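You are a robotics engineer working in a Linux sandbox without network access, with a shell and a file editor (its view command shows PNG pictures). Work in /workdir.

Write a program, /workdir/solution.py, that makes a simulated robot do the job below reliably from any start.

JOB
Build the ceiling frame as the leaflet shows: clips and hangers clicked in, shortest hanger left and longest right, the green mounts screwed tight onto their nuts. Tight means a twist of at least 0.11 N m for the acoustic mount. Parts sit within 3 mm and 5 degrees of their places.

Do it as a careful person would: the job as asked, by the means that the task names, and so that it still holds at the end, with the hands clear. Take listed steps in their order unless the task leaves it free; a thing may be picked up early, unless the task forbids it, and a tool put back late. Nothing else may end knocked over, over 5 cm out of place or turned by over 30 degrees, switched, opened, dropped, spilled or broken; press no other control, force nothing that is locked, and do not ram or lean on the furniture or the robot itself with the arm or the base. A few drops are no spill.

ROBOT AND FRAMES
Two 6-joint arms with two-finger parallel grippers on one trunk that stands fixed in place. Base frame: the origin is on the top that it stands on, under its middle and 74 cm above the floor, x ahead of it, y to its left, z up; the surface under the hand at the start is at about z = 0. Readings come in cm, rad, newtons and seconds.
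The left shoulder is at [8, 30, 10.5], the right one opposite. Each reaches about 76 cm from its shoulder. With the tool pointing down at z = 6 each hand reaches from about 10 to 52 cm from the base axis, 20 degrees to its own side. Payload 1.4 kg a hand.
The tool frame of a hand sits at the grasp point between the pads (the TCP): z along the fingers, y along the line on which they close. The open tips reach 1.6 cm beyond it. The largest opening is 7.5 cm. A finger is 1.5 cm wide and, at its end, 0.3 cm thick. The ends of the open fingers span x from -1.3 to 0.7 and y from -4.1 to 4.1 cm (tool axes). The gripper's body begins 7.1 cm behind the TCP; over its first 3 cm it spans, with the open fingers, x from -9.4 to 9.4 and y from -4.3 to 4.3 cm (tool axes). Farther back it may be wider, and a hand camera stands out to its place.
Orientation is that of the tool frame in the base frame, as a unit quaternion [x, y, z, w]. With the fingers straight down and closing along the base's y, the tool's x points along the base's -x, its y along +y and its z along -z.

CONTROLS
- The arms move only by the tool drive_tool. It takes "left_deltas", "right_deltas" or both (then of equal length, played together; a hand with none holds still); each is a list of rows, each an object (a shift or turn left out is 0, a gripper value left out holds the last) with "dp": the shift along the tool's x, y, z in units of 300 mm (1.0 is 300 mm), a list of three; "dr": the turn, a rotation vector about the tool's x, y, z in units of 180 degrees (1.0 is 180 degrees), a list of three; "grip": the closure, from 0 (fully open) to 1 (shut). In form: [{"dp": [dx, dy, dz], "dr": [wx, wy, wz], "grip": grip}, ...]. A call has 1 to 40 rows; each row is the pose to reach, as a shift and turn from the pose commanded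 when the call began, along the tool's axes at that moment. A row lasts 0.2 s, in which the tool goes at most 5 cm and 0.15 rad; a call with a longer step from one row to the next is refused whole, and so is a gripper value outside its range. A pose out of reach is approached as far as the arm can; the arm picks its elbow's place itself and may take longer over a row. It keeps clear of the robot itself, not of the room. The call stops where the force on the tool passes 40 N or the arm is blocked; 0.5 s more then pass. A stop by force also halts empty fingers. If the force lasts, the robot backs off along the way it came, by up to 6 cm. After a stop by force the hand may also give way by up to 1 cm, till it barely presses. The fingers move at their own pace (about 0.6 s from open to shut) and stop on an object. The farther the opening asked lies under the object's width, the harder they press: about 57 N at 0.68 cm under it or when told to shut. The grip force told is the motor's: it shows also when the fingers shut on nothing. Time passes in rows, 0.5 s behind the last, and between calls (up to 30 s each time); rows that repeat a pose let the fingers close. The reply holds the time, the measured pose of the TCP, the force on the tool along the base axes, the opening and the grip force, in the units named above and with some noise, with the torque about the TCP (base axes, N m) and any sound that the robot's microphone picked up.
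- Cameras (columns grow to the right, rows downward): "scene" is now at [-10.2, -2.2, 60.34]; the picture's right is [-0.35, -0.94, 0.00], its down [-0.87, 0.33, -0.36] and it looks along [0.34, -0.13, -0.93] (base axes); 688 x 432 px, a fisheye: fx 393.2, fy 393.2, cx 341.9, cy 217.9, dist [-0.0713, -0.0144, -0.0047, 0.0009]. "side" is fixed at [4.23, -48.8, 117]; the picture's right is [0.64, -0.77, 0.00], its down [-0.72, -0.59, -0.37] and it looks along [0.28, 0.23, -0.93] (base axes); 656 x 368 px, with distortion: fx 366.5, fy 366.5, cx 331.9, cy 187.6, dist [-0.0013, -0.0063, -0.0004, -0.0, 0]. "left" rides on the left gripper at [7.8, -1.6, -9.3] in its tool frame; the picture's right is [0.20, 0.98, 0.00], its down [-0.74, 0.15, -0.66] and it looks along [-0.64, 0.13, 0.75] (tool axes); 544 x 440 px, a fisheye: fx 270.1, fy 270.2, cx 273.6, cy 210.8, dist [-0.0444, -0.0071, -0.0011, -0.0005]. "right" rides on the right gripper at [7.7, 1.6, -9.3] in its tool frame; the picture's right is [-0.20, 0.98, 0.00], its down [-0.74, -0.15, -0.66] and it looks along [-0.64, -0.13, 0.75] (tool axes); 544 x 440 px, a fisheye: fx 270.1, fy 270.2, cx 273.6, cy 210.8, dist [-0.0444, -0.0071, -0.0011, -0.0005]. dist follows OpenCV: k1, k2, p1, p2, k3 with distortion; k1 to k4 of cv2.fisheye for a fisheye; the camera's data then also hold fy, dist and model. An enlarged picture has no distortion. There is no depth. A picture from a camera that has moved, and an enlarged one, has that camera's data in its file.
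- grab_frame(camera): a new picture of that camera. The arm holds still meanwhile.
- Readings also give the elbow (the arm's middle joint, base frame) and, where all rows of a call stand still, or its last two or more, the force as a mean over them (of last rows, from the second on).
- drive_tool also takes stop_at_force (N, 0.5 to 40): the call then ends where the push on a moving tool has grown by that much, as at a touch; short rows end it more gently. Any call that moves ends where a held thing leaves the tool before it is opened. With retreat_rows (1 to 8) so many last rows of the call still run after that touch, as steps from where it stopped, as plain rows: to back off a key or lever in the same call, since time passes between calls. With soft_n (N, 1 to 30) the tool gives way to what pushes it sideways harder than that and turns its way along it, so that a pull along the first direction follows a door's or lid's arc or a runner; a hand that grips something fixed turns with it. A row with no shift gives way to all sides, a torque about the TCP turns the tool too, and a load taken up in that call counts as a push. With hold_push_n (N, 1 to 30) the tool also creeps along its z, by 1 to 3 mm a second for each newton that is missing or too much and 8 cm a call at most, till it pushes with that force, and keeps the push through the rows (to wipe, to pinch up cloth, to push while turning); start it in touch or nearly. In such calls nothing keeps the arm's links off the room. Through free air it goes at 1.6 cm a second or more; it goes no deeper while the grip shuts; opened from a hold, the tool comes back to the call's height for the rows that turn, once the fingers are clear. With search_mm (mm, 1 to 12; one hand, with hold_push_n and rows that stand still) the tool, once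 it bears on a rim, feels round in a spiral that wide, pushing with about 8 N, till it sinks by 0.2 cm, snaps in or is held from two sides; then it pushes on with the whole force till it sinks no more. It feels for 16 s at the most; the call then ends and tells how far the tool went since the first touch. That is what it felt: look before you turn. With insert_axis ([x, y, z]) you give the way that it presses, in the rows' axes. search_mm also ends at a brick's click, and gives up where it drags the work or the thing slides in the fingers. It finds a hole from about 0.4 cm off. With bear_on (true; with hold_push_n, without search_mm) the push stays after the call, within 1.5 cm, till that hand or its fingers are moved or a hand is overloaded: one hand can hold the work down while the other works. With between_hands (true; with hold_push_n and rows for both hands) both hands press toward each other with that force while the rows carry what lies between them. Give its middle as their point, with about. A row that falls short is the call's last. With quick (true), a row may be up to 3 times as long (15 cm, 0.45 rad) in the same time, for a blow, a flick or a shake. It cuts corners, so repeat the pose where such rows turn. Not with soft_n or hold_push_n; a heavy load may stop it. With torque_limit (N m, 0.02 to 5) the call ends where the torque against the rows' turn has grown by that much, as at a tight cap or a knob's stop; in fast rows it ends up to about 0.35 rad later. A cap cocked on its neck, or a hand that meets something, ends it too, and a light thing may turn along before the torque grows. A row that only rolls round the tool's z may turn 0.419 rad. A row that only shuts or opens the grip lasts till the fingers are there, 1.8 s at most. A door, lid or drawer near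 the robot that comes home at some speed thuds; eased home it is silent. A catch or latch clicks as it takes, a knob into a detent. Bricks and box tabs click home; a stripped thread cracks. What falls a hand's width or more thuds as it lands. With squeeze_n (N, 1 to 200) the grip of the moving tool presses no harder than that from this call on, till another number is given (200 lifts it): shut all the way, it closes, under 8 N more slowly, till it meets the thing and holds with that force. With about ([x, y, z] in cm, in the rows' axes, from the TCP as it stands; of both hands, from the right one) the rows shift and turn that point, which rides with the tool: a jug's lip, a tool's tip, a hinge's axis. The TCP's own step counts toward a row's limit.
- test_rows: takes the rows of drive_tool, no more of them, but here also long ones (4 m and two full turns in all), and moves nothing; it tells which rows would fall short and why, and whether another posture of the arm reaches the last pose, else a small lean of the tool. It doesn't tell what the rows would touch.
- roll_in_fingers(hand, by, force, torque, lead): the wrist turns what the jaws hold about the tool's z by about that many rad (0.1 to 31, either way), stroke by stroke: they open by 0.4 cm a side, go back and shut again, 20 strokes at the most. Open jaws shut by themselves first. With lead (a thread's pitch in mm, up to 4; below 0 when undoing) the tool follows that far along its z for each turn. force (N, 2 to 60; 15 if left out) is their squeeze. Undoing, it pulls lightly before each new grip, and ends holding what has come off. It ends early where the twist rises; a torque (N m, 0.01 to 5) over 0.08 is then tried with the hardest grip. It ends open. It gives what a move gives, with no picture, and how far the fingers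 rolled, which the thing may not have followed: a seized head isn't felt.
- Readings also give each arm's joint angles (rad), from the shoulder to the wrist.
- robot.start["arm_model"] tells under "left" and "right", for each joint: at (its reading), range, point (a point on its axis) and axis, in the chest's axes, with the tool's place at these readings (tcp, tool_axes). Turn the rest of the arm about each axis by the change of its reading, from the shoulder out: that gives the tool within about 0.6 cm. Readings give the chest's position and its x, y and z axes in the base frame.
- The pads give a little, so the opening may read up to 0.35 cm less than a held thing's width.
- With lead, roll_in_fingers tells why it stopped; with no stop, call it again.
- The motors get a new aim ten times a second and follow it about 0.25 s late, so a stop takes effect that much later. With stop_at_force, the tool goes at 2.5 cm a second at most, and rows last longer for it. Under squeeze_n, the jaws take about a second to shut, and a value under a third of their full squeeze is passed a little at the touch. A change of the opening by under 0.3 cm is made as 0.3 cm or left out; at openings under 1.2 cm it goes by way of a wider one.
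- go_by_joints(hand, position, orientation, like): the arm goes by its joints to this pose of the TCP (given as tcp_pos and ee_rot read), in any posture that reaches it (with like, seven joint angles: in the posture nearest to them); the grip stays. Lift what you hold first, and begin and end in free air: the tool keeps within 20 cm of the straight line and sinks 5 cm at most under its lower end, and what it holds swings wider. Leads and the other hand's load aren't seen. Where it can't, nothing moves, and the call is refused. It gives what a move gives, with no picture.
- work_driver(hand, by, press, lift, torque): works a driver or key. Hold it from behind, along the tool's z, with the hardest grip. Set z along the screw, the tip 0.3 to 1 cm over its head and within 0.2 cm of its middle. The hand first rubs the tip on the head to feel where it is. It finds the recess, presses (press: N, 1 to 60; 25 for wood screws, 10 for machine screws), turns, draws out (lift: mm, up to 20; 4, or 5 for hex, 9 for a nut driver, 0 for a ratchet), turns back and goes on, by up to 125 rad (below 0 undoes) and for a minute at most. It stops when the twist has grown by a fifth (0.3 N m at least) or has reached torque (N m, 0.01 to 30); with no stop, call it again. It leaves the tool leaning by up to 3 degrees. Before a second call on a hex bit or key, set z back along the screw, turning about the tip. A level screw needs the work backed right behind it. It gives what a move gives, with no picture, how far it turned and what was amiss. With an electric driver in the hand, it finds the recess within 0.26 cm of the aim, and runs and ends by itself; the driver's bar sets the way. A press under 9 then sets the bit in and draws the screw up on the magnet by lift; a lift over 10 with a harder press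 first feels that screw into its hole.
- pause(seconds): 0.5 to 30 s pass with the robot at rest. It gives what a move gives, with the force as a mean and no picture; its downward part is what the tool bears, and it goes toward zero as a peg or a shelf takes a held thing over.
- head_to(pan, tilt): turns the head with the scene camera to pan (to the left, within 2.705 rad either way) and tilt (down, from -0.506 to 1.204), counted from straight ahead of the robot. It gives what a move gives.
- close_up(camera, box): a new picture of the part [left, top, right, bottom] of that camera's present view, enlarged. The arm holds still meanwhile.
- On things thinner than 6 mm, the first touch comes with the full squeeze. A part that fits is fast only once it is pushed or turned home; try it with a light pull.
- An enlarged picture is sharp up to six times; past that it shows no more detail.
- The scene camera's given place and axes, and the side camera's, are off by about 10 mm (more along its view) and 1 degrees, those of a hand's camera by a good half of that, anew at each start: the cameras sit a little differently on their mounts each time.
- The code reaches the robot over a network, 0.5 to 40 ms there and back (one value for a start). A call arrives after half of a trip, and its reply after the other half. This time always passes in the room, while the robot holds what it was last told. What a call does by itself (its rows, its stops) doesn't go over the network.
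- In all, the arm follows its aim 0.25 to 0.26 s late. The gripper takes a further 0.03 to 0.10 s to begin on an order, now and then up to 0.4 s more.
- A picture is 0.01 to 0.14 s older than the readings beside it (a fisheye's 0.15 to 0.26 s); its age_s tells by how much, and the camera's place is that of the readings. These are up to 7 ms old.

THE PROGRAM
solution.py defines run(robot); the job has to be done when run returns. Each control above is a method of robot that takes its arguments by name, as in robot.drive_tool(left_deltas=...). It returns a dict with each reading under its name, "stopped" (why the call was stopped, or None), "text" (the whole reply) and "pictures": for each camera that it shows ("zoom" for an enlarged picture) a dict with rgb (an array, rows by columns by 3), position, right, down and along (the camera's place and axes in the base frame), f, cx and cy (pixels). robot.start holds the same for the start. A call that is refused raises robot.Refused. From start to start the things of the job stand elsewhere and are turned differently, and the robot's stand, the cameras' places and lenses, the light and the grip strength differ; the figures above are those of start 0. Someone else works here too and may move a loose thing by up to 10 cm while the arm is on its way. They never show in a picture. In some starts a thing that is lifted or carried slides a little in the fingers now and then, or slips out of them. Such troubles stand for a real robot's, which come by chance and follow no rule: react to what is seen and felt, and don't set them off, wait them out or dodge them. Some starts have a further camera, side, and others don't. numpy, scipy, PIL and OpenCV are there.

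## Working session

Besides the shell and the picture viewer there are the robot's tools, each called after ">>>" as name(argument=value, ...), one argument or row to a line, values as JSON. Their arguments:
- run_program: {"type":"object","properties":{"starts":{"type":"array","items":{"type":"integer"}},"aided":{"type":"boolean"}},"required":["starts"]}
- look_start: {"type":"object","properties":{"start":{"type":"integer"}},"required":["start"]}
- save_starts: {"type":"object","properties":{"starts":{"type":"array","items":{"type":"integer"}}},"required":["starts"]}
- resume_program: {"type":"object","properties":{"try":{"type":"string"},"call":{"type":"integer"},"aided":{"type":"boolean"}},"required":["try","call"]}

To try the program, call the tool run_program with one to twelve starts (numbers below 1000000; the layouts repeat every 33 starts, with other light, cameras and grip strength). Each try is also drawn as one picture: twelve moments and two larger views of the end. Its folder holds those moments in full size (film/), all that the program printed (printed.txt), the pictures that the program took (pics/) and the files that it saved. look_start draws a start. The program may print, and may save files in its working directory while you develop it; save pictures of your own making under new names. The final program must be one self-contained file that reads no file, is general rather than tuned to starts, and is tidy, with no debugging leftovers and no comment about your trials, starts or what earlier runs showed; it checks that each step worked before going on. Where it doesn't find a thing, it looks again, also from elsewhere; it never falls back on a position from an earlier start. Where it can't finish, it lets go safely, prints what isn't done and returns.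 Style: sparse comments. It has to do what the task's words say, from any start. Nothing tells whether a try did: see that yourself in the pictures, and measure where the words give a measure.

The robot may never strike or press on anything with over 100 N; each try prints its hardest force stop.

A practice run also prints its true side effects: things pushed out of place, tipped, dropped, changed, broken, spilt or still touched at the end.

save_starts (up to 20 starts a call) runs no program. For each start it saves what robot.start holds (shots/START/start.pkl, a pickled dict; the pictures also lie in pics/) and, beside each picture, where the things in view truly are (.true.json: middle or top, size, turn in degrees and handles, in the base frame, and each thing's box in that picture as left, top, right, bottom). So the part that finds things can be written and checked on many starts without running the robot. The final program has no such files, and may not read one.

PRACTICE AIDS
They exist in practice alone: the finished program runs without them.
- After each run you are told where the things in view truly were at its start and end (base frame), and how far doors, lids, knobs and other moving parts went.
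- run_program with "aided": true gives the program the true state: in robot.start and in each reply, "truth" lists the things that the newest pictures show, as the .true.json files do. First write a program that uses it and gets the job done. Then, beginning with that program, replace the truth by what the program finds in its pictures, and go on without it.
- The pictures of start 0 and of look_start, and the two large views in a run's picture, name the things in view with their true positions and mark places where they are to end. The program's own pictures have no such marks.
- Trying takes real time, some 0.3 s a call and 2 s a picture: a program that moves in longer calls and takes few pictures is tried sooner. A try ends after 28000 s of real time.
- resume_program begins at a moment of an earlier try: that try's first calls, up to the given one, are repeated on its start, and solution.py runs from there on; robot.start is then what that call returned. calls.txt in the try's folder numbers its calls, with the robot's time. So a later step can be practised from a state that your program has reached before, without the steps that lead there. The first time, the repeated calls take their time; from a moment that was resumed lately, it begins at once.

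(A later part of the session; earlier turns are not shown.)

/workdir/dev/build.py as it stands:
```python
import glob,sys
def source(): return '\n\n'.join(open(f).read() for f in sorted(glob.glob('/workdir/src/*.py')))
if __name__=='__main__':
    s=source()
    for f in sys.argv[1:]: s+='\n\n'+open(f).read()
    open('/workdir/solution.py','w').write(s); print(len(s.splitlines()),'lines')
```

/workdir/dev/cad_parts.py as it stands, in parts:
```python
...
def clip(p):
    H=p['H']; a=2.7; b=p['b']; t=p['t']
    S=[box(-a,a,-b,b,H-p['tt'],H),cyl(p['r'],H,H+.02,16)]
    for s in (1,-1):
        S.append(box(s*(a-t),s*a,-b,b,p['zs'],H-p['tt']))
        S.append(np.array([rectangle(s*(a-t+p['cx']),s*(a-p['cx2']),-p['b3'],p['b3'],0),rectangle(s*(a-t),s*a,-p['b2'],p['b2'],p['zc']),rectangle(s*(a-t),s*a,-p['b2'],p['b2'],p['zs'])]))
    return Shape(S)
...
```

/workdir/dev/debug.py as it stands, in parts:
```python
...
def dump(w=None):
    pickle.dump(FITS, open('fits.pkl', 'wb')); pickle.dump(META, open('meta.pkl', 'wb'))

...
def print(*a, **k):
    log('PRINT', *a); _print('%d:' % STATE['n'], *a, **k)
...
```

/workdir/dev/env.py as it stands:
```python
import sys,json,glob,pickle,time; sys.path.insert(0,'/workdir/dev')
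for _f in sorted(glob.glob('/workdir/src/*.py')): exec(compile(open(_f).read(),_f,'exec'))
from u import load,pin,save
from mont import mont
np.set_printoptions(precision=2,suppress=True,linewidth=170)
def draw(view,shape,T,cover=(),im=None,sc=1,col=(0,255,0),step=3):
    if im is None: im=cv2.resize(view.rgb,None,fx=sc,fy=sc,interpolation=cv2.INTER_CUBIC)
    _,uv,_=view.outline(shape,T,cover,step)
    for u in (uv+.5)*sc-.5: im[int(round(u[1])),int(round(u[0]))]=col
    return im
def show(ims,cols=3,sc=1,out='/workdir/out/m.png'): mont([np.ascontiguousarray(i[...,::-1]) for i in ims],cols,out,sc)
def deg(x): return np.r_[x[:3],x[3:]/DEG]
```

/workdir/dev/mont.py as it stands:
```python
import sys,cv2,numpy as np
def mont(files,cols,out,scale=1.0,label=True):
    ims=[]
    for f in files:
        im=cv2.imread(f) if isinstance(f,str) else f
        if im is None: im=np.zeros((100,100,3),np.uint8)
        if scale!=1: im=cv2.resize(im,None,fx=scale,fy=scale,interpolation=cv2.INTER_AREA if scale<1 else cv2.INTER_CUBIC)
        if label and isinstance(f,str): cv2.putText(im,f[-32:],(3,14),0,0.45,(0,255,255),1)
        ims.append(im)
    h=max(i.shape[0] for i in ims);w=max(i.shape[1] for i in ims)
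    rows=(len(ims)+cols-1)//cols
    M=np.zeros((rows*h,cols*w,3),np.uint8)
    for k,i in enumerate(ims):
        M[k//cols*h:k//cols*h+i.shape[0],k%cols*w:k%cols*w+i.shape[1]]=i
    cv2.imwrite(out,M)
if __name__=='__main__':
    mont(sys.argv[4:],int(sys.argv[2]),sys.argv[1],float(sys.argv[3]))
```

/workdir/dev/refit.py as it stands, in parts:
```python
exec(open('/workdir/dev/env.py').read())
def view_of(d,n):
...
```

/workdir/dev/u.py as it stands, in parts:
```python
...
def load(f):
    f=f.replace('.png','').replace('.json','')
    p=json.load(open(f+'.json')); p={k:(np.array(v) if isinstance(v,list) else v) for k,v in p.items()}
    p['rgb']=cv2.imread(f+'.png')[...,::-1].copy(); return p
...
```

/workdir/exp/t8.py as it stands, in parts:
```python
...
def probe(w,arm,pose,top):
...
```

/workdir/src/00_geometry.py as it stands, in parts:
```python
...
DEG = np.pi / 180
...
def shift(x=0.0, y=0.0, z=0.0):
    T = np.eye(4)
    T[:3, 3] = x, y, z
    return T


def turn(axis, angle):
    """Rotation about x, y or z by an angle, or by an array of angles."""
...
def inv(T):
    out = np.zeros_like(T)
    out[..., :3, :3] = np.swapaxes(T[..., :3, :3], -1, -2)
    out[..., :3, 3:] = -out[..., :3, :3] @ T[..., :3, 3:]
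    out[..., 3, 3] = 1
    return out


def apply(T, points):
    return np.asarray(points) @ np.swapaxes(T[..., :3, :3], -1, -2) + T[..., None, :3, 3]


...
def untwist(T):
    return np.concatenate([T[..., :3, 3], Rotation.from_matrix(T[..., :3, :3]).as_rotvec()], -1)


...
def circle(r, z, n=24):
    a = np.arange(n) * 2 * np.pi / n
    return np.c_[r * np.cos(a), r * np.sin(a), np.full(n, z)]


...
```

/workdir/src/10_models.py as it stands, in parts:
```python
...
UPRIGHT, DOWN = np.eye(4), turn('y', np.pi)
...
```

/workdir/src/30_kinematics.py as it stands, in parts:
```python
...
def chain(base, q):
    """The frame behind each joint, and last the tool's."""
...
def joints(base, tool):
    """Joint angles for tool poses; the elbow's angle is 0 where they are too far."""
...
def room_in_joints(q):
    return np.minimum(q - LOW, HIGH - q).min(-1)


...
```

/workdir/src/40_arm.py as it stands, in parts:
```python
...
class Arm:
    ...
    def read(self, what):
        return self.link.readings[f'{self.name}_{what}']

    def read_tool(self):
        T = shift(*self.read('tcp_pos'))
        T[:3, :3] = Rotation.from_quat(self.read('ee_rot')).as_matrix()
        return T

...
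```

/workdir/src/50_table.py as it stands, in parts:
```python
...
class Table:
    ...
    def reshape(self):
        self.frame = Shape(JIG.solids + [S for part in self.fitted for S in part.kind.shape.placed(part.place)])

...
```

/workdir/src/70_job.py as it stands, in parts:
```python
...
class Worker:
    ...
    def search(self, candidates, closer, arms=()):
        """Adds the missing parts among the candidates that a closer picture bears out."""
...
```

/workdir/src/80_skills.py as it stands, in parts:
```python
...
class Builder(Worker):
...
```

```bash
cd /workdir && cat dev/lg.sh; awk '$1>=744 && $1<=764' runs/038_start41/log.txt | grep -v " fit " | cut -c1-210 | head -60
```

```text
#!/bin/bash
# usage: lg.sh [run] [grep -v pattern]
d=${1:-$(ls -d /workdir/runs/* | tail -1)}
grep -v "> park\|> calib\|> sight${2:+\\|$2}" $d/log.txt | cut -c1-${W:-220}
 744 1062.2 HOP clip right [ 3.  -9.9  1.5] lean 12 to [18.7  0.9  3.2] lean 12 w 5.4 spot cost 5.8
 745 1065.5  . drive l 11  [18.74 49.74 13.42] F [1.5 0.6 0.6] M [-0.05  0.06 -0.01] w 6.29 0.0 
 745 1065.5 > pick right clip 
 745 1065.5 ! trouble in pick no clear way for the arm
 745 1065.5 PRINT Setback: no clear way for the arm
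 746 1067.8 HOP clip right [ 3.  -9.9  1.5] lean 12 to [18.1 -4.9  3.2] lean 12 w 5.4 spot cost 7.8
 746 1067.8 > pick right clip 
 746 1067.8 ! trouble in pick no clear way for the arm
 746 1067.8 PRINT Setback: no clear way for the arm
 747 1071.1 HOP clip right [ 3.  -9.9  1.5] lean 12 to [19.8 -1.8  3.2] lean 12 w 5.4 spot cost 9.8
 747 1071.1 > pick right clip 
 747 1071.1 ! trouble in pick no clear way for the arm
 747 1071.1 PRINT Setback: no clear way for the arm
 748 1074.6 HOP clip right [ 3.  -9.9  1.5] lean 12 to [18.9 -0.2  3.2] lean 12 w 5.4 spot cost 11.8
 748 1074.6 > pick right clip 
 748 1074.6 ! trouble in pick no clear way for the arm
 748 1074.6 PRINT Setback: no clear way for the arm
 749 1077.9 HOP clip right [ 3.  -9.9  1.5] lean 12 to [18.6 -2.1  3.2] lean 12 w 5.4 spot cost 13.8
 749 1077.9 > pick right clip 
 749 1077.9 ! trouble in pick no clear way for the arm
 749 1077.9 PRINT Setback: no clear way for the arm
 750 1082.8 HOP clip right [ 3.  -9.9  1.5] lean 44 to [23.2 -0.4  3.2] lean 44 w 5.4 rough spot cost 14.1
 750 1082.8 > pick right clip 
 751 1088.7  . drive r 14  [  1.67 -14.39   7.3 ] F [-0.4 -0.2  1.1] M [ 0.02  0.   -0.01] w 6.47 0.1 
 753 1090.7  . drive r 5  [  1.8  -13.38   6.23] F [-1.5 -0.7  1.9] M [-0.03 -0.05 -0.03] w 6.47 0.0 right hand out of reach, approached as far as the arm can: row 4 (row 4: the arm would meet the robot's body;
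 755 1092.0  . drive r 6  [  1.81 -13.38   6.22] F [-0.7 -0.1  1.5] M [-0.02 -0.04 -0.03] w 6.47 0.2 right hand out of reach, approached as far as the arm can: row 1 (row 1: the arm would meet the robot's body;
 755 1092.0 ! trouble in pick the fingers do not get to the clip
 755 1092.0 PRINT Setback: the fingers do not get to the clip
 756 1093.0 HOP clip right [ 3.2 -9.9  1.5] lean 12 to [18.1 -0.2  3.2] lean 12 w 5.4 spot cost 15.8
 756 1093.0 > pick right clip 
 757 1097.5  . drive r 6  [  1.51 -14.7    9.69] F [ 0.1  0.3 -2. ] M [0.02 0.   0.  ] w 6.47 0.0 
 757 1097.5 ! trouble in pick no clear way for the arm
 757 1097.5 PRINT Setback: no clear way for the arm
 758 1099.8 HOP clip right [ 3.2 -9.9  1.5] lean 44 to [15.6 11.1  3.2] lean 44 w 5.4 rough spot cost 16.1
 758 1099.8 > pick right clip 
 759 1103.5  . drive r 1  [  1.62 -14.67   7.21] F [2.3 0.1 1.3] M [-0.02  0.02  0.04] w 6.47 0.0 
 761 1105.5  . drive r 5  [  2.19 -13.18   6.17] F [-0.7 -0.9  1.1] M [-0.01  0.   -0.04] w 6.47 0.1 right hand out of reach, approached as far as the arm can: row 4 (row 4: the arm would meet the robot's body;
 763 1106.8  . drive r 6  [  2.19 -13.18   6.16] F [-0.6 -0.7  1.5] M [-0.07 -0.01 -0.04] w 6.47 0.1 right hand out of reach, approached as far as the arm can: row 1 (row 1: the arm would meet the robot's body;
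 763 1106.8 ! trouble in pick the fingers do not get to the clip
 763 1106.8 PRINT Setback: the fingers do not get to the clip
 764 1107.8 HOP clip right [ 3.2 -9.9  1.5] lean 12 to [19.8 -1.7  3.2] lean 12 w 5.4 spot cost 17.8
 764 1107.8 > pick right clip 
 764 1107.8 ! trouble in pick no clear way for the arm
 764 1107.8 PRINT Setback: no clear way for the arm
```

View /workdir/runs/038_start41/film.png

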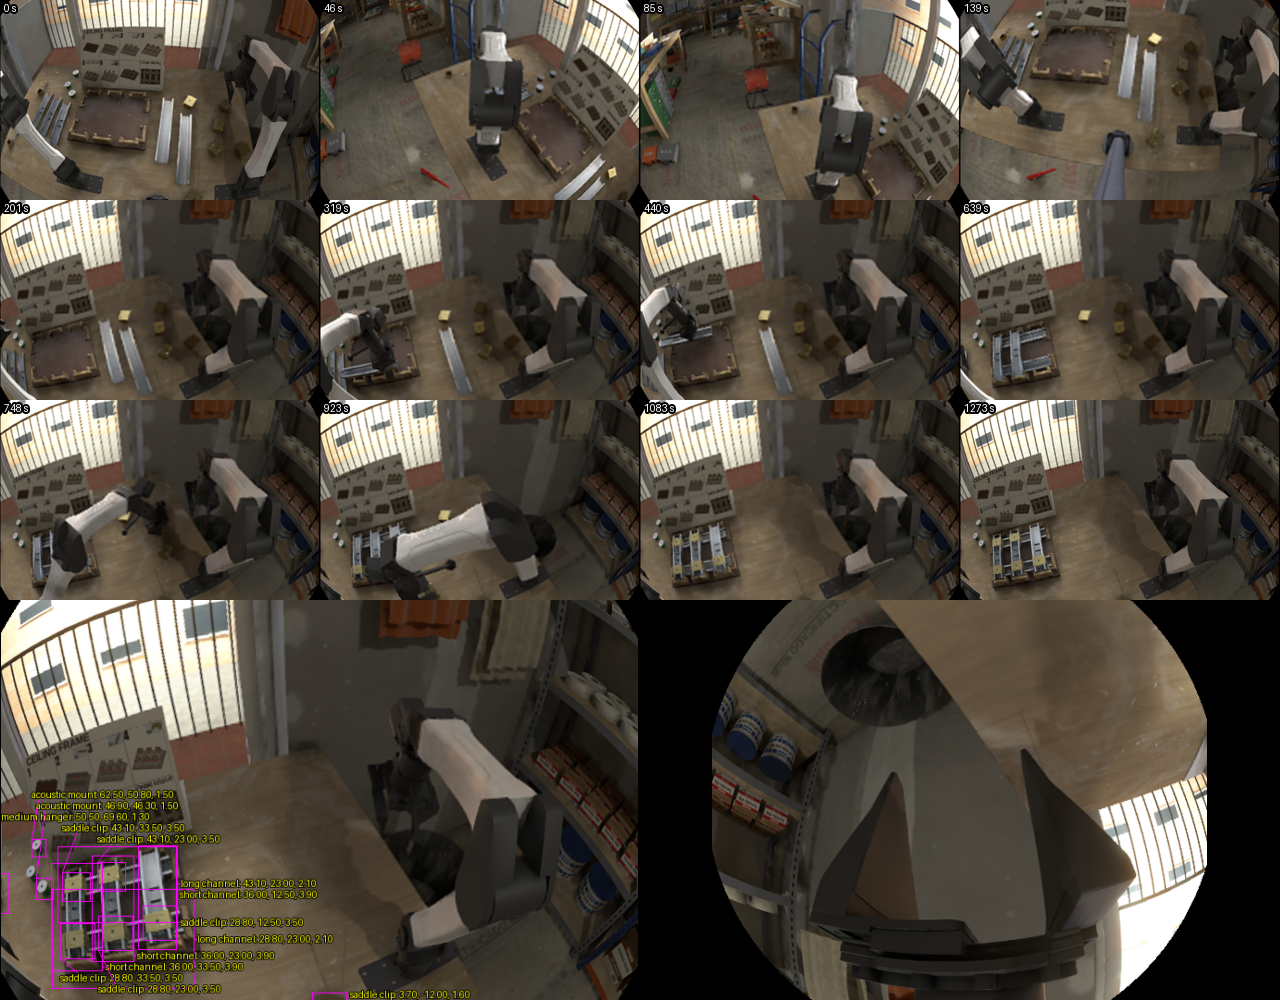

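```bash
cd /workdir && grep -h "out of reach" runs/038_start*/log.txt | sed 's/.*out of reach//' | sed 's/[0-9]\+/N/g' | cut -c1-330 | sort | uniq -c | sort -rn | head -12; cat > exp/t12.py <<'EOF'
def _run(robot):
    w = Builder(robot); arm = w.arms[1]
    def rows(poses):
        return [{'dp': (x[:3] / 30).tolist(), 'dr': (x[3:] / np.pi).tolist()} for x in untwist(inv(arm.read_tool()) @ poses)]
    for tool in (shift(3.2, -12, 3.2) @ turn('z', 100 * DEG) @ DOWN, shift(6, -19, 3.2) @ turn('z', 100 * DEG) @ DOWN, shift(3, -8, 3.2) @ turn('z', 100 * DEG) @ DOWN):
        q = joints(arm.base, tool); print(q)
        path = np.linspace(arm.q(), q, 9)[1:]
        t0 = time.time()
        r = robot.test_rows(right_deltas=rows(chain(arm.base, path)[-1])); print(time.time() - t0, {k: v for k, v in r.items() if k != 'pictures'})
        r = robot.test_rows(right_deltas=rows(tool[None])); print(r['text'])
EOF
python3 dev/build.py dev/debug.py exp/t12.py
```

```text
     32 , approached as far as the arm can: row N (row N: the arm would meet the robot's body; short by N.N cm and N.N rad)
     13 , approached as far as the arm can: row N (row N: joint N at its end (N is at the shoulder); short by N.N cm and N.N rad)
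2034 lines
```

>>> run_program(
  starts=[41],
  aided=true,
)

```text
start 41: the program ran to its end; ended at 0 s after 6 calls; force stops 0; side effects: none; picture: runs/039_start41/film.png
truly, at the start (base frame, cm): long channel middle [33.1, -0.8, 0.9], turned -2.0 degrees; long channel middle [25.0, -8.6, 0.9], turned 178.0 degrees; short channel middle [29.9, 46.7, 0.9], turned 3.0 degrees; short channel middle [33.0, 54.5, 0.9], turned 0.0 degrees; short channel middle [35.6, 62.3, 0.9], turned 0.0 degrees; saddle clip middle [3.7, -12.0, 1.6], turned 140.0 degrees; saddle clip middle [23.5, -21.1, 1.6], turned 131.0 degrees; saddle clip middle [34.6, -22.7, 1.6], turned -13.0 degrees; saddle clip middle [23.2, -32.6, 1.6], turned 111.0 degrees; saddle clip middle [46.2, -11.0, 1.6], turned -27.0 degrees; saddle clip middle [45.6, -27.9, 1.6], turned -44.0 degrees; short hanger middle [34.3, 78.4, 1.3], turned -147.0 degrees; medium hanger middle [50.5, 69.6, 1.3], turned -11.0 degrees; long hanger middle [15.3, 75.2, 1.0], turned -23.0 degrees; acoustic mount middle [46.9, 46.3, 1.5], turned -7.0 degrees; acoustic mount middle [62.5, 50.8, 1.5], turned 33.0 degrees
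truly, at the end (base frame, cm): long channel middle [33.1, -0.8, 0.9], turned -2.0 degrees; long channel middle [25.0, -8.6, 0.9], turned 178.0 degrees; short channel middle [29.9, 46.7, 0.9], turned 3.0 degrees; short channel middle [33.0, 54.5, 0.9], turned 0.0 degrees; short channel middle [35.6, 62.3, 0.9], turned 0.0 degrees; saddle clip middle [3.7, -12.0, 1.6], turned 140.0 degrees; saddle clip middle [23.5, -21.1, 1.6], turned 131.0 degrees; saddle clip middle [34.6, -22.7, 1.6], turned -13.0 degrees; saddle clip middle [23.2, -32.6, 1.6], turned 111.0 degrees; saddle clip middle [46.2, -11.0, 1.6], turned -27.0 degrees; saddle clip middle [45.6, -27.9, 1.6], turned -44.0 degrees; short hanger middle [34.3, 78.4, 1.3], turned -147.0 degrees; medium hanger middle [50.5, 69.6, 1.3], turned -11.0 degrees; long hanger middle [15.3, 75.2, 1.0], turned -23.0 degrees; acoustic mount middle [46.9, 46.3, 1.5], turned -7.0 degrees; acoustic mount middle [62.5, 50.8, 1.5], turned 33.0 degrees
clear posture reaches the last pose from here; it does with the tool turned by [0.297, 0.436, 0.0] rad about the base axes)", 'truth': [{'name': 'long channel', 'centre': [33.1, -0.8, 0.9], 'size': [30.0, 4.7, 1.8], 'yaw': -2.0, 'tilt': 0, 'foot_top_z': [0.0, 1.8]}, {'name': 'long channel', 'centre': [25.0, -8.6, 0.9], 'size': [30.0, 4.7, 1.8], 'yaw': 178.0, 'tilt': 0, 'foot_top_z': [0.0, 1.8]}, {'name': 'short channel', 'centre': [29.9, 46.7, 0.9], 'size': [23.0, 4.7, 1.8], 'yaw': 3.0, 'tilt': 0, 'foot_top_z': [0.0, 1.8]}, {'name': 'short channel', 'centre': [33.0, 54.5, 0.9], 'size': [23.0, 4.7, 1.8], 'yaw': 0.0, 'tilt': 0, 'foot_top_z': [0.0, 1.8]}, {'name': 'short channel', 'centre': [35.6, 62.3, 0.9], 'size': [23.0, 4.7, 1.8], 'yaw': 0.0, 'tilt': 0, 'foot_top_z': [0.0, 1.8]},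 {'name': 'saddle clip', 'centre': [3.7, -12.0, 1.6], 'size': [5.4, 4.2, 3.1], 'yaw': 140.0, 'tilt': 0, 'foot_top_z': [0.0, 3.1]}, {'name': 'saddle clip', 'centre': [23.5, -21.1, 1.6], 'size': [5.4, 4.2, 3.1], 'yaw': 131.0, 'tilt': 0, 'foot_top_z': [0.0, 3.1]}, {'name': 'saddle clip', 'centre': [34.6, -22.7, 1.6], 'size': [5.4, 4.2, 3.1], 'yaw': -13.0, 'tilt': 0, 'foot_top_z': [0.0, 3.1]}, {'name': 'saddle clip', 'centre': [23.2, -32.6, 1.6], 'size': [5.4, 4.2, 3.1], 'yaw': 111.0, 'tilt': 0, 'foot_top_z': [0.0, 3.1]}, {'name': 'saddle clip', 'centre': [46.2, -11.0, 1.6], 'size': [5.4, 4.2, 3.1], 'yaw': -27.0, 'tilt': 0, 'foot_top_z': [0.0, 3.1]}, {'name': 'saddle clip', 'centre': [45.6, -27.9, 1.6], 'size': [5.4, 4.2, 3.1], 'yaw': -44.0, 'tilt': 0, 'foot_top_z': [0.0, 3.1]}, {'name': 'short hanger', 'centre': [34.3, 78.4, 1.3], 'size': [2.6, 3.4, 7.5], 'yaw': -147.0, 'tilt': 90, 'foot_top_z': [0.0, 2.6]}, {'name': 'medium hanger', 'centre': [50.5, 69.6, 1.3], 'size': [2.6, 3.4, 9.5], 'yaw': -11.0, 'tilt': 90, 'foot_top_z': [0.0, 2.6]}, {'name': 'long hanger', 'centre': [15.3, 75.2, 1.0], 'size': [2.6, 3.4, 11.5], 'yaw': -23.0, 'tilt': 96, 'foot_top_z': [-0.9, 2.9]}, {'name': 'acoustic mount', 'centre': [46.9, 46.3, 1.5], 'size': [3.8, 3.8, 2.9], 'yaw': -7.0, 'tilt': 0, 'foot_top_z': [0.0, 2.9]}, {'name': 'acoustic mount', 'centre': [62.5, 50.8, 1.5], 'size': [3.8, 3.8, 2.9], 'yaw': 33.0, 'tilt': 0, 'foot_top_z': [0.0, 2.9]}]}
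0: right hand would fall short: row 1 (row 1: the arm would meet the robot's body; short by 6.0 cm and 0.244 rad; no clear posture reaches the last pose from here; it does with the tool turned by [0.297, 0.436, 0.0] rad about the base axes)
real 1 s, cpu 1 s
```

```bash
cd /workdir && sed "s/, 'truth'.*//" runs/039_start41/printed.txt | cut -c1-600
```

```text
0: [ 1.73 -0.1   2.06  1.18 -0.   -0.02]
0: 0.13361215591430664 {'stopped': None, 'text': "right hand would fall short: row 7, 8 (row 7: the arm would meet the robot's body; short by 0.6 cm and 0.035 rad; no clear posture reaches the last pose from here; it does with the tool turned by [-0.052, 0.262, 0.0] rad about the base axes)", 'right hand would fall short': "row 7, 8 (row 7: the arm would meet the robot's body; short by 0.6 cm and 0.035 rad; no clear posture reaches the last pose from here; it does with the tool turned by [-0.052, 0.262, 0.0] rad about the base axes)"
0: right hand would fall short: row 1 (row 1: the arm would meet the robot's body; short by 12.4 cm and 0.524 rad; no clear posture reaches the last pose from here; it does with the tool turned by [-0.052, 0.262, 0.0] rad about the base axes)
0: [ 1.62 -0.42  2.29  1.27 -0.   -0.12]
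0: 0.10408854484558105 {'stopped': None, 'text': "right hand would fall short: row 7, 8 (row 7: the arm would meet the robot's body; short by 1.7 cm and 0.087 rad; no clear posture reaches the last pose from here; it does with the tool turned by [-0.436, 0.297, 0.0] rad about the base axes)", 'right hand would fall short': "row 7, 8 (row 7: the arm would meet the robot's body; short by 1.7 cm and 0.087 rad; no clear posture reaches the last pose from here; it does with the tool turned by [-0.436, 0.297, 0.0] rad about the base axes)"
0: right hand would fall short: row 1 (row 1: the arm would meet the robot's body; short by 12.0 cm and 0.576 rad; no clear posture reaches the last pose from here; it does with the tool turned by [-0.436, 0.297, 0.0] rad about the base axes)
0: [ 1.71  0.05  1.91  1.18 -0.   -0.03]
0: 0.10492467880249023 {'stopped': None, 'text': "right hand would fall short: row 7, 8 (row 7: the arm would meet the robot's body; short by 0.8 cm and 0.035 rad; no clear posture reaches the last pose from here; it does with the tool turned by [0.297, 0.436, 0.0] rad about the base axes)", 'right hand would fall short': "row 7, 8 (row 7: the arm would meet the robot's body; short by 0.8 cm and 0.035 rad; no clear posture reaches the last pose from here; it does with the tool turned by [0.297, 0.436, 0.0] rad about the base axes)"
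0: right hand would fall short: row 1 (row 1: the arm would meet the robot's body; short by 6.0 cm and 0.244 rad; no clear posture reaches the last pose from here; it does with the tool turned by [0.297, 0.436, 0.0] rad about the base axes)
real 1 s, cpu 1 s
```

```bash
cd /workdir && cat > exp/t12.py <<'EOF'
def _run(robot):
    w = Builder(robot); arm = w.arms[1]; rng = np.random.default_rng(int(robot.start['right_tcp_pos'][2] * 100)); out = []
    def rows(poses):
        return [{'dp': (x[:3] / 30).tolist(), 'dr': (x[3:] / np.pi).tolist()} for x in untwist(inv(arm.read_tool()) @ poses)]
    t0 = time.time()
    while len(out) < 1200 and time.time() - t0 < 400:
        mode = rng.integers(3)
        at = [rng.uniform((-4, -24, 1), (22, 22, 25)), rng.uniform((-4, -48, 1), (24, -12, 12)), rng.uniform((-4, -20, 1), (16, 20, 8))][mode]
        tool = shift(*at) @ turn('z', rng.uniform(0, 6.28)) @ turn('y', rng.uniform(0, 0.9)) @ turn('z', rng.uniform(0, 6.28)) @ DOWN
        q = joints(arm.base, tool)
        if room_in_joints(q) < 0.05 or q[2] < 0.2: continue
        via = q.copy(); via[1] = max(q[1], 0.3); via[2] = min(q[2], 1.3); via[3] = min(q[3], 0.6)
        if rng.random() < 0.5: via[0] = q[0] * 0.3
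        path = np.vstack([np.linspace(arm.q(), via, 7)[1:], np.linspace(via, q, 31)[1:]])
        try: r = robot.test_rows(right_deltas=rows(chain(arm.base, path)[-1]))
        except robot.Refused as e: continue
        out.append((path, r['text']))
    pickle.dump(out, open('probe.pkl', 'wb')); print(len(out))
EOF
python3 dev/build.py dev/debug.py exp/t12.py
```

```text
2042 lines
```

>>> run_program(
  starts=[41,6],
  aided=true,
)

```text
start 41: the program ran to its end; ended at 29 s after 1200 calls; force stops 0; side effects: none; picture: runs/040_start41/film.png
truly, at the start (base frame, cm): long channel middle [33.1, -0.8, 0.9], turned -2.0 degrees; long channel middle [25.0, -8.6, 0.9], turned 178.0 degrees; short channel middle [29.9, 46.7, 0.9], turned 3.0 degrees; short channel middle [33.0, 54.5, 0.9], turned 0.0 degrees; short channel middle [35.6, 62.3, 0.9], turned 0.0 degrees; saddle clip middle [3.7, -12.0, 1.6], turned 140.0 degrees; saddle clip middle [23.5, -21.1, 1.6], turned 131.0 degrees; saddle clip middle [34.6, -22.7, 1.6], turned -13.0 degrees; saddle clip middle [23.2, -32.6, 1.6], turned 111.0 degrees; saddle clip middle [46.2, -11.0, 1.6], turned -27.0 degrees; saddle clip middle [45.6, -27.9, 1.6], turned -44.0 degrees; short hanger middle [34.3, 78.4, 1.3], turned -147.0 degrees; medium hanger middle [50.5, 69.6, 1.3], turned -11.0 degrees; long hanger middle [15.3, 75.2, 1.0], turned -23.0 degrees; acoustic mount middle [46.9, 46.3, 1.5], turned -7.0 degrees; acoustic mount middle [62.5, 50.8, 1.5], turned 33.0 degrees
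truly, at the end (base frame, cm): long channel middle [33.1, -0.8, 0.9], turned -2.0 degrees; long channel middle [25.0, -8.6, 0.9], turned 178.0 degrees; short channel middle [29.9, 46.7, 0.9], turned 3.0 degrees; short channel middle [33.0, 54.5, 0.9], turned 0.0 degrees; short channel middle [35.6, 62.3, 0.9], turned 0.0 degrees; saddle clip middle [3.7, -12.0, 1.6], turned 140.0 degrees; saddle clip middle [23.5, -21.1, 1.6], turned 131.0 degrees; saddle clip middle [34.6, -22.7, 1.6], turned -13.0 degrees; saddle clip middle [23.2, -32.6, 1.6], turned 111.0 degrees; saddle clip middle [46.2, -11.0, 1.6], turned -27.0 degrees; saddle clip middle [45.6, -27.9, 1.6], turned -44.0 degrees; short hanger middle [34.3, 78.4, 1.3], turned -147.0 degrees; medium hanger middle [50.5, 69.6, 1.3], turned -11.0 degrees; long hanger middle [15.3, 75.2, 1.0], turned -23.0 degrees; acoustic mount middle [46.9, 46.3, 1.5], turned -7.0 degrees; acoustic mount middle [62.5, 50.8, 1.5], turned 33.0 degrees
0: 1200
real 196 s, cpu 4 s

start 6: the program ran to its end; ended at 47 s after 1200 calls; force stops 0; side effects: none; picture: runs/040_start6/film.png
truly, at the start (base frame, cm): long channel middle [36.0, -39.8, 0.9], turned 4.0 degrees; long channel middle [52.8, -48.9, 0.9], turned -178.0 degrees; short channel middle [23.7, 39.7, 0.9], turned 6.0 degrees; short channel middle [32.7, 10.6, 0.9], turned -24.0 degrees; short channel middle [33.7, 23.4, 0.9], turned -2.0 degrees; saddle clip middle [14.4, -47.9, 1.6], turned -172.0 degrees; saddle clip middle [12.8, -66.9, 1.6], turned -48.0 degrees; saddle clip middle [37.4, -58.2, 1.6], turned -120.0 degrees; saddle clip middle [32.8, -72.8, 1.6], turned -20.0 degrees; saddle clip middle [55.2, -59.0, 1.6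], turned 23.0 degrees; saddle clip middle [28.2, -58.6, 1.6], turned -116.0 degrees; short hanger middle [24.4, 32.2, 3.8], turned 13.0 degrees; medium hanger middle [45.5, 34.3, 1.3], turned -124.0 degrees; long hanger middle [12.6, 17.9, 1.0], turned -161.0 degrees; acoustic mount middle [53.3, 4.8, 1.5], turned -84.0 degrees; acoustic mount middle [60.3, 14.0, 1.5], turned 105.0 degrees
truly, at the end (base frame, cm): long channel middle [36.0, -39.8, 0.9], turned 4.0 degrees; long channel middle [52.8, -48.9, 0.9], turned -178.0 degrees; short channel middle [23.7, 39.7, 0.9], turned 6.0 degrees; short channel middle [32.7, 10.6, 0.9], turned -24.0 degrees; short channel middle [33.7, 23.4, 0.9], turned -2.0 degrees; saddle clip middle [14.4, -47.9, 1.6], turned -172.0 degrees; saddle clip middle [12.8, -66.9, 1.6], turned -48.0 degrees; saddle clip middle [37.4, -58.2, 1.6], turned -120.0 degrees; saddle clip middle [32.8, -72.8, 1.6], turned -20.0 degrees; saddle clip middle [55.2, -59.0, 1.6], turned 23.0 degrees; saddle clip middle [28.2, -58.6, 1.6], turned -116.0 degrees; short hanger middle [24.4, 32.2, 3.8], turned 13.0 degrees; medium hanger middle [45.5, 34.3, 1.3], turned -124.0 degrees; long hanger middle [12.6, 17.9, 1.0], turned -161.0 degrees; acoustic mount middle [53.3, 4.8, 1.5], turned -84.0 degrees; acoustic mount middle [60.3, 14.0, 1.5], turned 105.0 degrees
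0: 1200
real 218 s, cpu 4 s
```

```bash
cd /workdir && cat > /tmp/probe.py <<'EOF'
exec(open('/workdir/dev/env.py').read())
import re, collections
P=[x for s in (41,6) for x in pickle.load(open(f'/workdir/runs/040_start{s}/probe.pkl','rb'))]
print(collections.Counter(re.sub(r'[-\d.]+','N',re.sub(r'row [\d, ]+\(','(',t))[:150] for _,t in P).most_common(9))
base=shift(6,-30); good,bad,edge=[],[],[]
for path,t in P:
    m=re.search(r'\(row (\d+): ([^;]*); short by ([\d.]+) cm',t)
    if not m: good+=list(path[5::3]); continue
    k=int(m.group(1))-1
    good+=list(path[5:k:3])
    if 'body' in m.group(2) and k>0: 
        bad.append(path[k]); good.append(path[k-1])
        if k>6: edge.append((path[k]+path[k-1])/2)
good,bad,edge=map(np.array,(good,bad,edge)); print(len(good),len(bad),len(edge))
pickle.dump((good,bad,edge),open('/workdir/out/probe.pkl','wb'))
im=np.full((900,1500,3),255,'u1')
for k,(name,pt) in enumerate((('tcp',(0,0,0)),('cam',(8.4,1.7,-9.8)),('body',(-4.4,0,-10)))):
    for Q,c in ((good[::4],(150,220,150)),(edge,(255,0,0))):
        p=apply(chain(base,Q)[-1],[pt])[:,0]
        for x,y,z in p:
            cv2.circle(im,(int(k*500+200-y*5),int(250-x*5)),1,c,-1)
            if -45<y<25: cv2.circle(im,(int(k*500+200-y*5),int(850-z*8)),1,c,-1)
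    cv2.putText(im,name,(k*500+5,20),0,.6,(0,0,0)); 
    for y,x in ((0,0),(-30,6),(30,6)): cv2.circle(im,(int(k*500+200-y*5),int(250-x*5)),20,(0,0,255),1)
show([im],1)
EOF
python3 /tmp/probe.py
```

```text
[('every row is in reach', 1016), ("right hand would fall short: (row N: the arm would meet the robot's body; short by N cm and N rad; no clear posture reaches the last pose from here)", 522), ("right hand would fall short: (row N: the arm would meet the robot's body; short by N cm and N rad; no clear posture reaches the last pose from here; i", 452), ("right hand would fall short: (row N: the arm would meet the robot's body; short by N cm and N rad; another posture of the arm reaches the last pose)", 148), ('right hand would fall short: (row N: the arm would meet the other arm; short by N cm and N rad; another posture of the arm reaches the last pose)', 70), ('right hand would fall short: (row N: the arm would meet the other arm; short by N cm and N rad; no clear posture reaches the last pose from here; it d', 48), ('right hand would fall short: (row N: joint N at its end (N is at the shoulder); short by N cm and N rad; no clear posture reaches the last pose from h', 47), ('right hand would fall short: (row N: joint N at its end (N is at the shoulder); short by N cm and N rad; another posture of the arm reaches the last p', 27), ('right hand would fall short: (row N: the arm would meet the other arm; short by N cm and N rad; no clear posture reaches the last pose from here)', 27)]
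20914 1122 965
```

View /workdir/out/m.png

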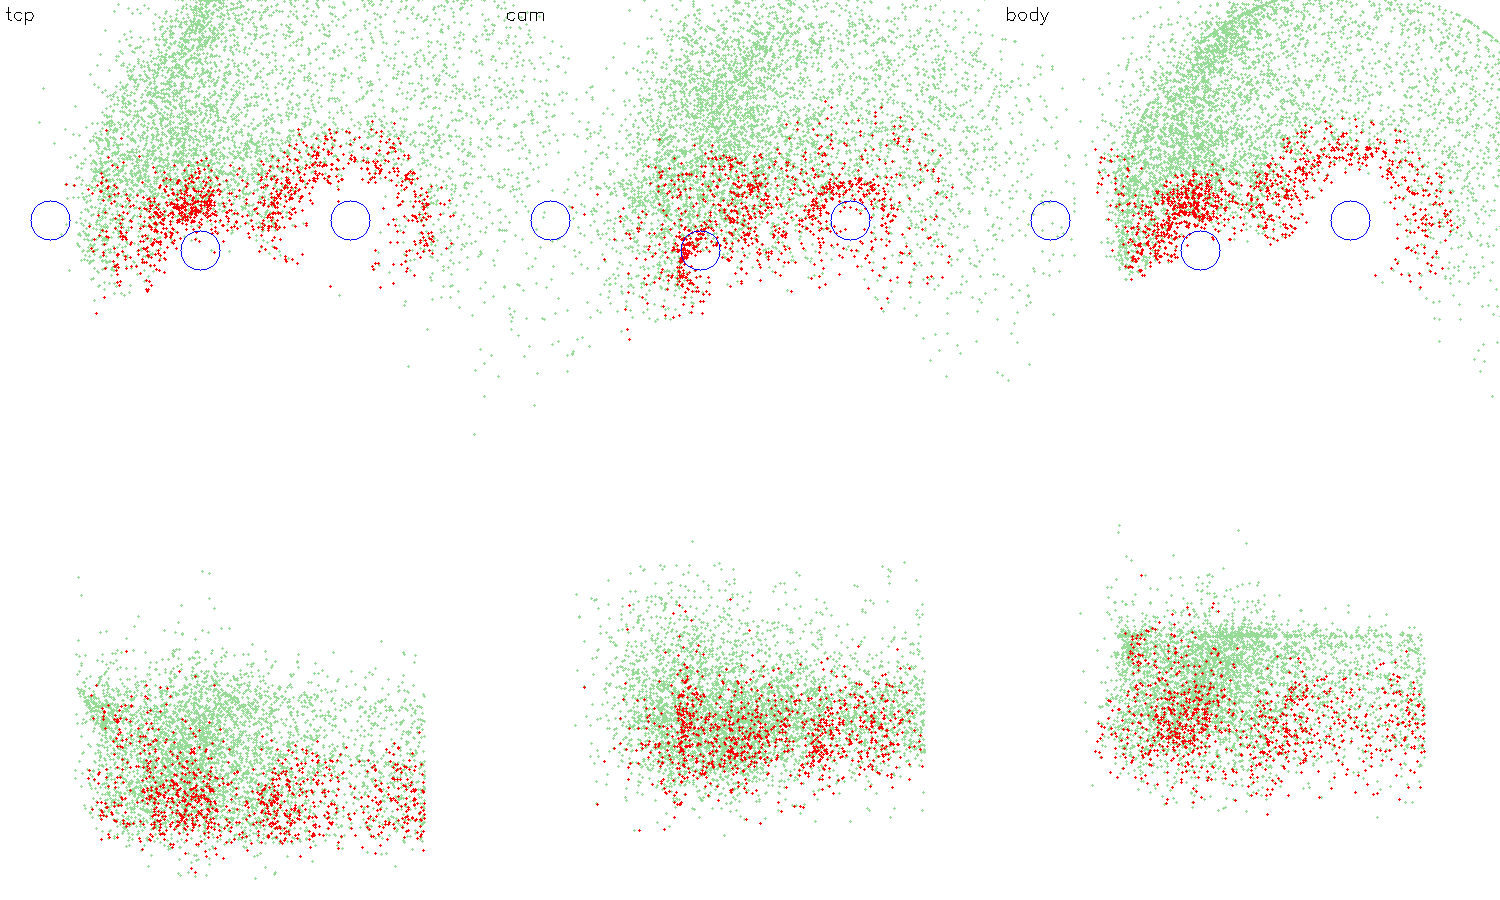

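```bash
cd /workdir && cat > /tmp/fitbody.py <<'EOF'
exec(open('/workdir/dev/env.py').read())
from scipy.optimize import least_squares
good,bad,edge=pickle.load(open('/workdir/out/probe.pkl','rb')); base=shift(6,-30)
def seg(p,a,b):
    d=b-a; t=np.clip(((p-a)*d).sum(-1,keepdims=True)/(d*d).sum(-1,keepdims=True),0,1); return np.linalg.norm(p-a-t*d,axis=-1)
def prep(Q):
    F=chain(base,Q); return F
# own base
near=lambda Q:(Q[:,0]<0.75)&(np.linalg.norm(chain(base,Q)[-1][:,:2,3]-(6,-30),axis=1)<27)
G,E=prep(good[near(good)]),prep(edge[edge[:,0]<0.75]); print(len(G[0]),len(E[0]))
def dist(x,F,K):
    b=x[:4*K].reshape(K,4); p=apply(F[-1],b[:,:3]); e=x[4*K:]
    d0=seg(p,np.array([6,-30,e[0]]),np.array([6,-30,e[1]]))-b[:,3]-4
    d1=seg(p,F[1][:,None,:3,3],F[2][:,None,:3,3])-b[:,3]-e[2]
    return np.concatenate([d0,d1],1)
rng=np.random.default_rng(0); best=None
for K in (2,3,4,6):
  best=None
  for t in range(5):
    x0=np.r_[(np.array([(0,0,-1,5),(8,1.6,-10,4),(-5,0,-8,6),(0,0,-12,5),(0,4,0,3),(0,-4,0,3)])[:K]+rng.normal(size=(K,4))*1.5*(t>0)).ravel(),0,10,3]
    r=least_squares(lambda x:np.r_[dist(x,E,K).min(1),np.minimum(dist(x,G,K).min(1),0),0.01*(x-x0)],x0,loss='soft_l1',f_scale=.5,max_nfev=60)
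    if best is None or r.cost<best.cost: best=r
  x=best.x; d=dist(x,E,K); print(K,'cost %.1f'%best.cost,'edge sd %.2f'%d.min(1).std(),np.percentile(d.min(1),[2,50,98]),'good min',np.percentile(dist(x,G,K).min(1),[0,1]),np.bincount(d.argmin(1)));print(x[:4*K].reshape(K,4),x[4*K:])
EOF
python3 /tmp/fitbody.py
```

```text
2540 283
2 cost 100.3 edge sd 1.43 [-1.38  0.14  4.95] good min [-1.77 -0.62] [  0   0 182 101]
[[ -3.99  -0.09  -6.51   7.45]
 [  7.91   1.86 -11.34   1.94]] [-0.   10.    4.42]
3 cost 94.0 edge sd 1.39 [-1.35  0.13  4.81] good min [-1.25 -0.49] [  0   0   0  54 103 126]
[[ -1.45   4.42  -5.85   3.58]
 [  7.92   1.86 -11.3    2.41]
 [ -4.26  -0.5   -6.76   7.71]] [-0.   10.    3.93]
4 cost 96.8 edge sd 1.36 [-1.37  0.15  4.52] good min [-1.98 -0.64] [  9   0   1   0   2 100 171]
[[ -3.77   3.12   2.75   4.29]
 [  7.93   1.84 -11.34   2.4 ]
 [ -3.99  -0.13  -6.67   7.91]
 [ -0.4    0.58 -11.65   4.3 ]] [-1.34 10.01  3.94]
6 cost 79.9 edge sd 1.22 [-1.06  0.1   4.07] good min [-2.17 -0.26] [  0   0   3   0  14   5   0 107  58  45   1  50]
[[ -3.26  -0.7   -1.27   1.64]
 [  7.98   1.87 -11.18   3.09]
 [ -5.25  -0.21  -6.42   8.17]
 [ -0.74   4.61  -6.25   3.76]
 [ -4.09   0.82   4.06   6.96]
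 [  0.14  -6.45  -6.26   2.26]] [3.98 9.33 3.18]
```

```bash
cd /workdir; wc -l src/*.py; ls runs | tail -20; ls exp dev
```

```text
  189 src/00_geometry.py
  188 src/10_models.py
  218 src/20_vision.py
   91 src/30_kinematics.py
  281 src/40_arm.py
  229 src/50_table.py
  183 src/60_planning.py
  197 src/70_job.py
  334 src/80_skills.py
 1910 total
036_start41
036_start44
036_start46
037_start12
037_start29
037_start41
037_start44
037_start46
037_start6
038_start1
038_start14
038_start29
038_start41
038_start5
038_start6
038_start7
038_start9
039_start41
040_start41
040_start6
dev:
build.py
cad.py
cad_board.py
cad_board2.py
cad_f.py
cad_f2.py
cad_f3.py
cad_parts.py
cal1.py
cal2.py
cal3.py
cmp.py
debug.py
env.py
fits.py
geo0.py
leaf.py
lg.sh
mon.sh
mont.py
rect_f.py
refit.py
sim.py
t_plan.py
t_spot.py
t_survey.py
t_why.py
u.py

exp:
base0.py
collect1.py
drop.py
ik.py
t1.py
t10.py
t11.py
t12.py
t2.py
t3.py
t4.py
t5.py
t6.py
t7.py
t8.py
t9.py
which.py
```

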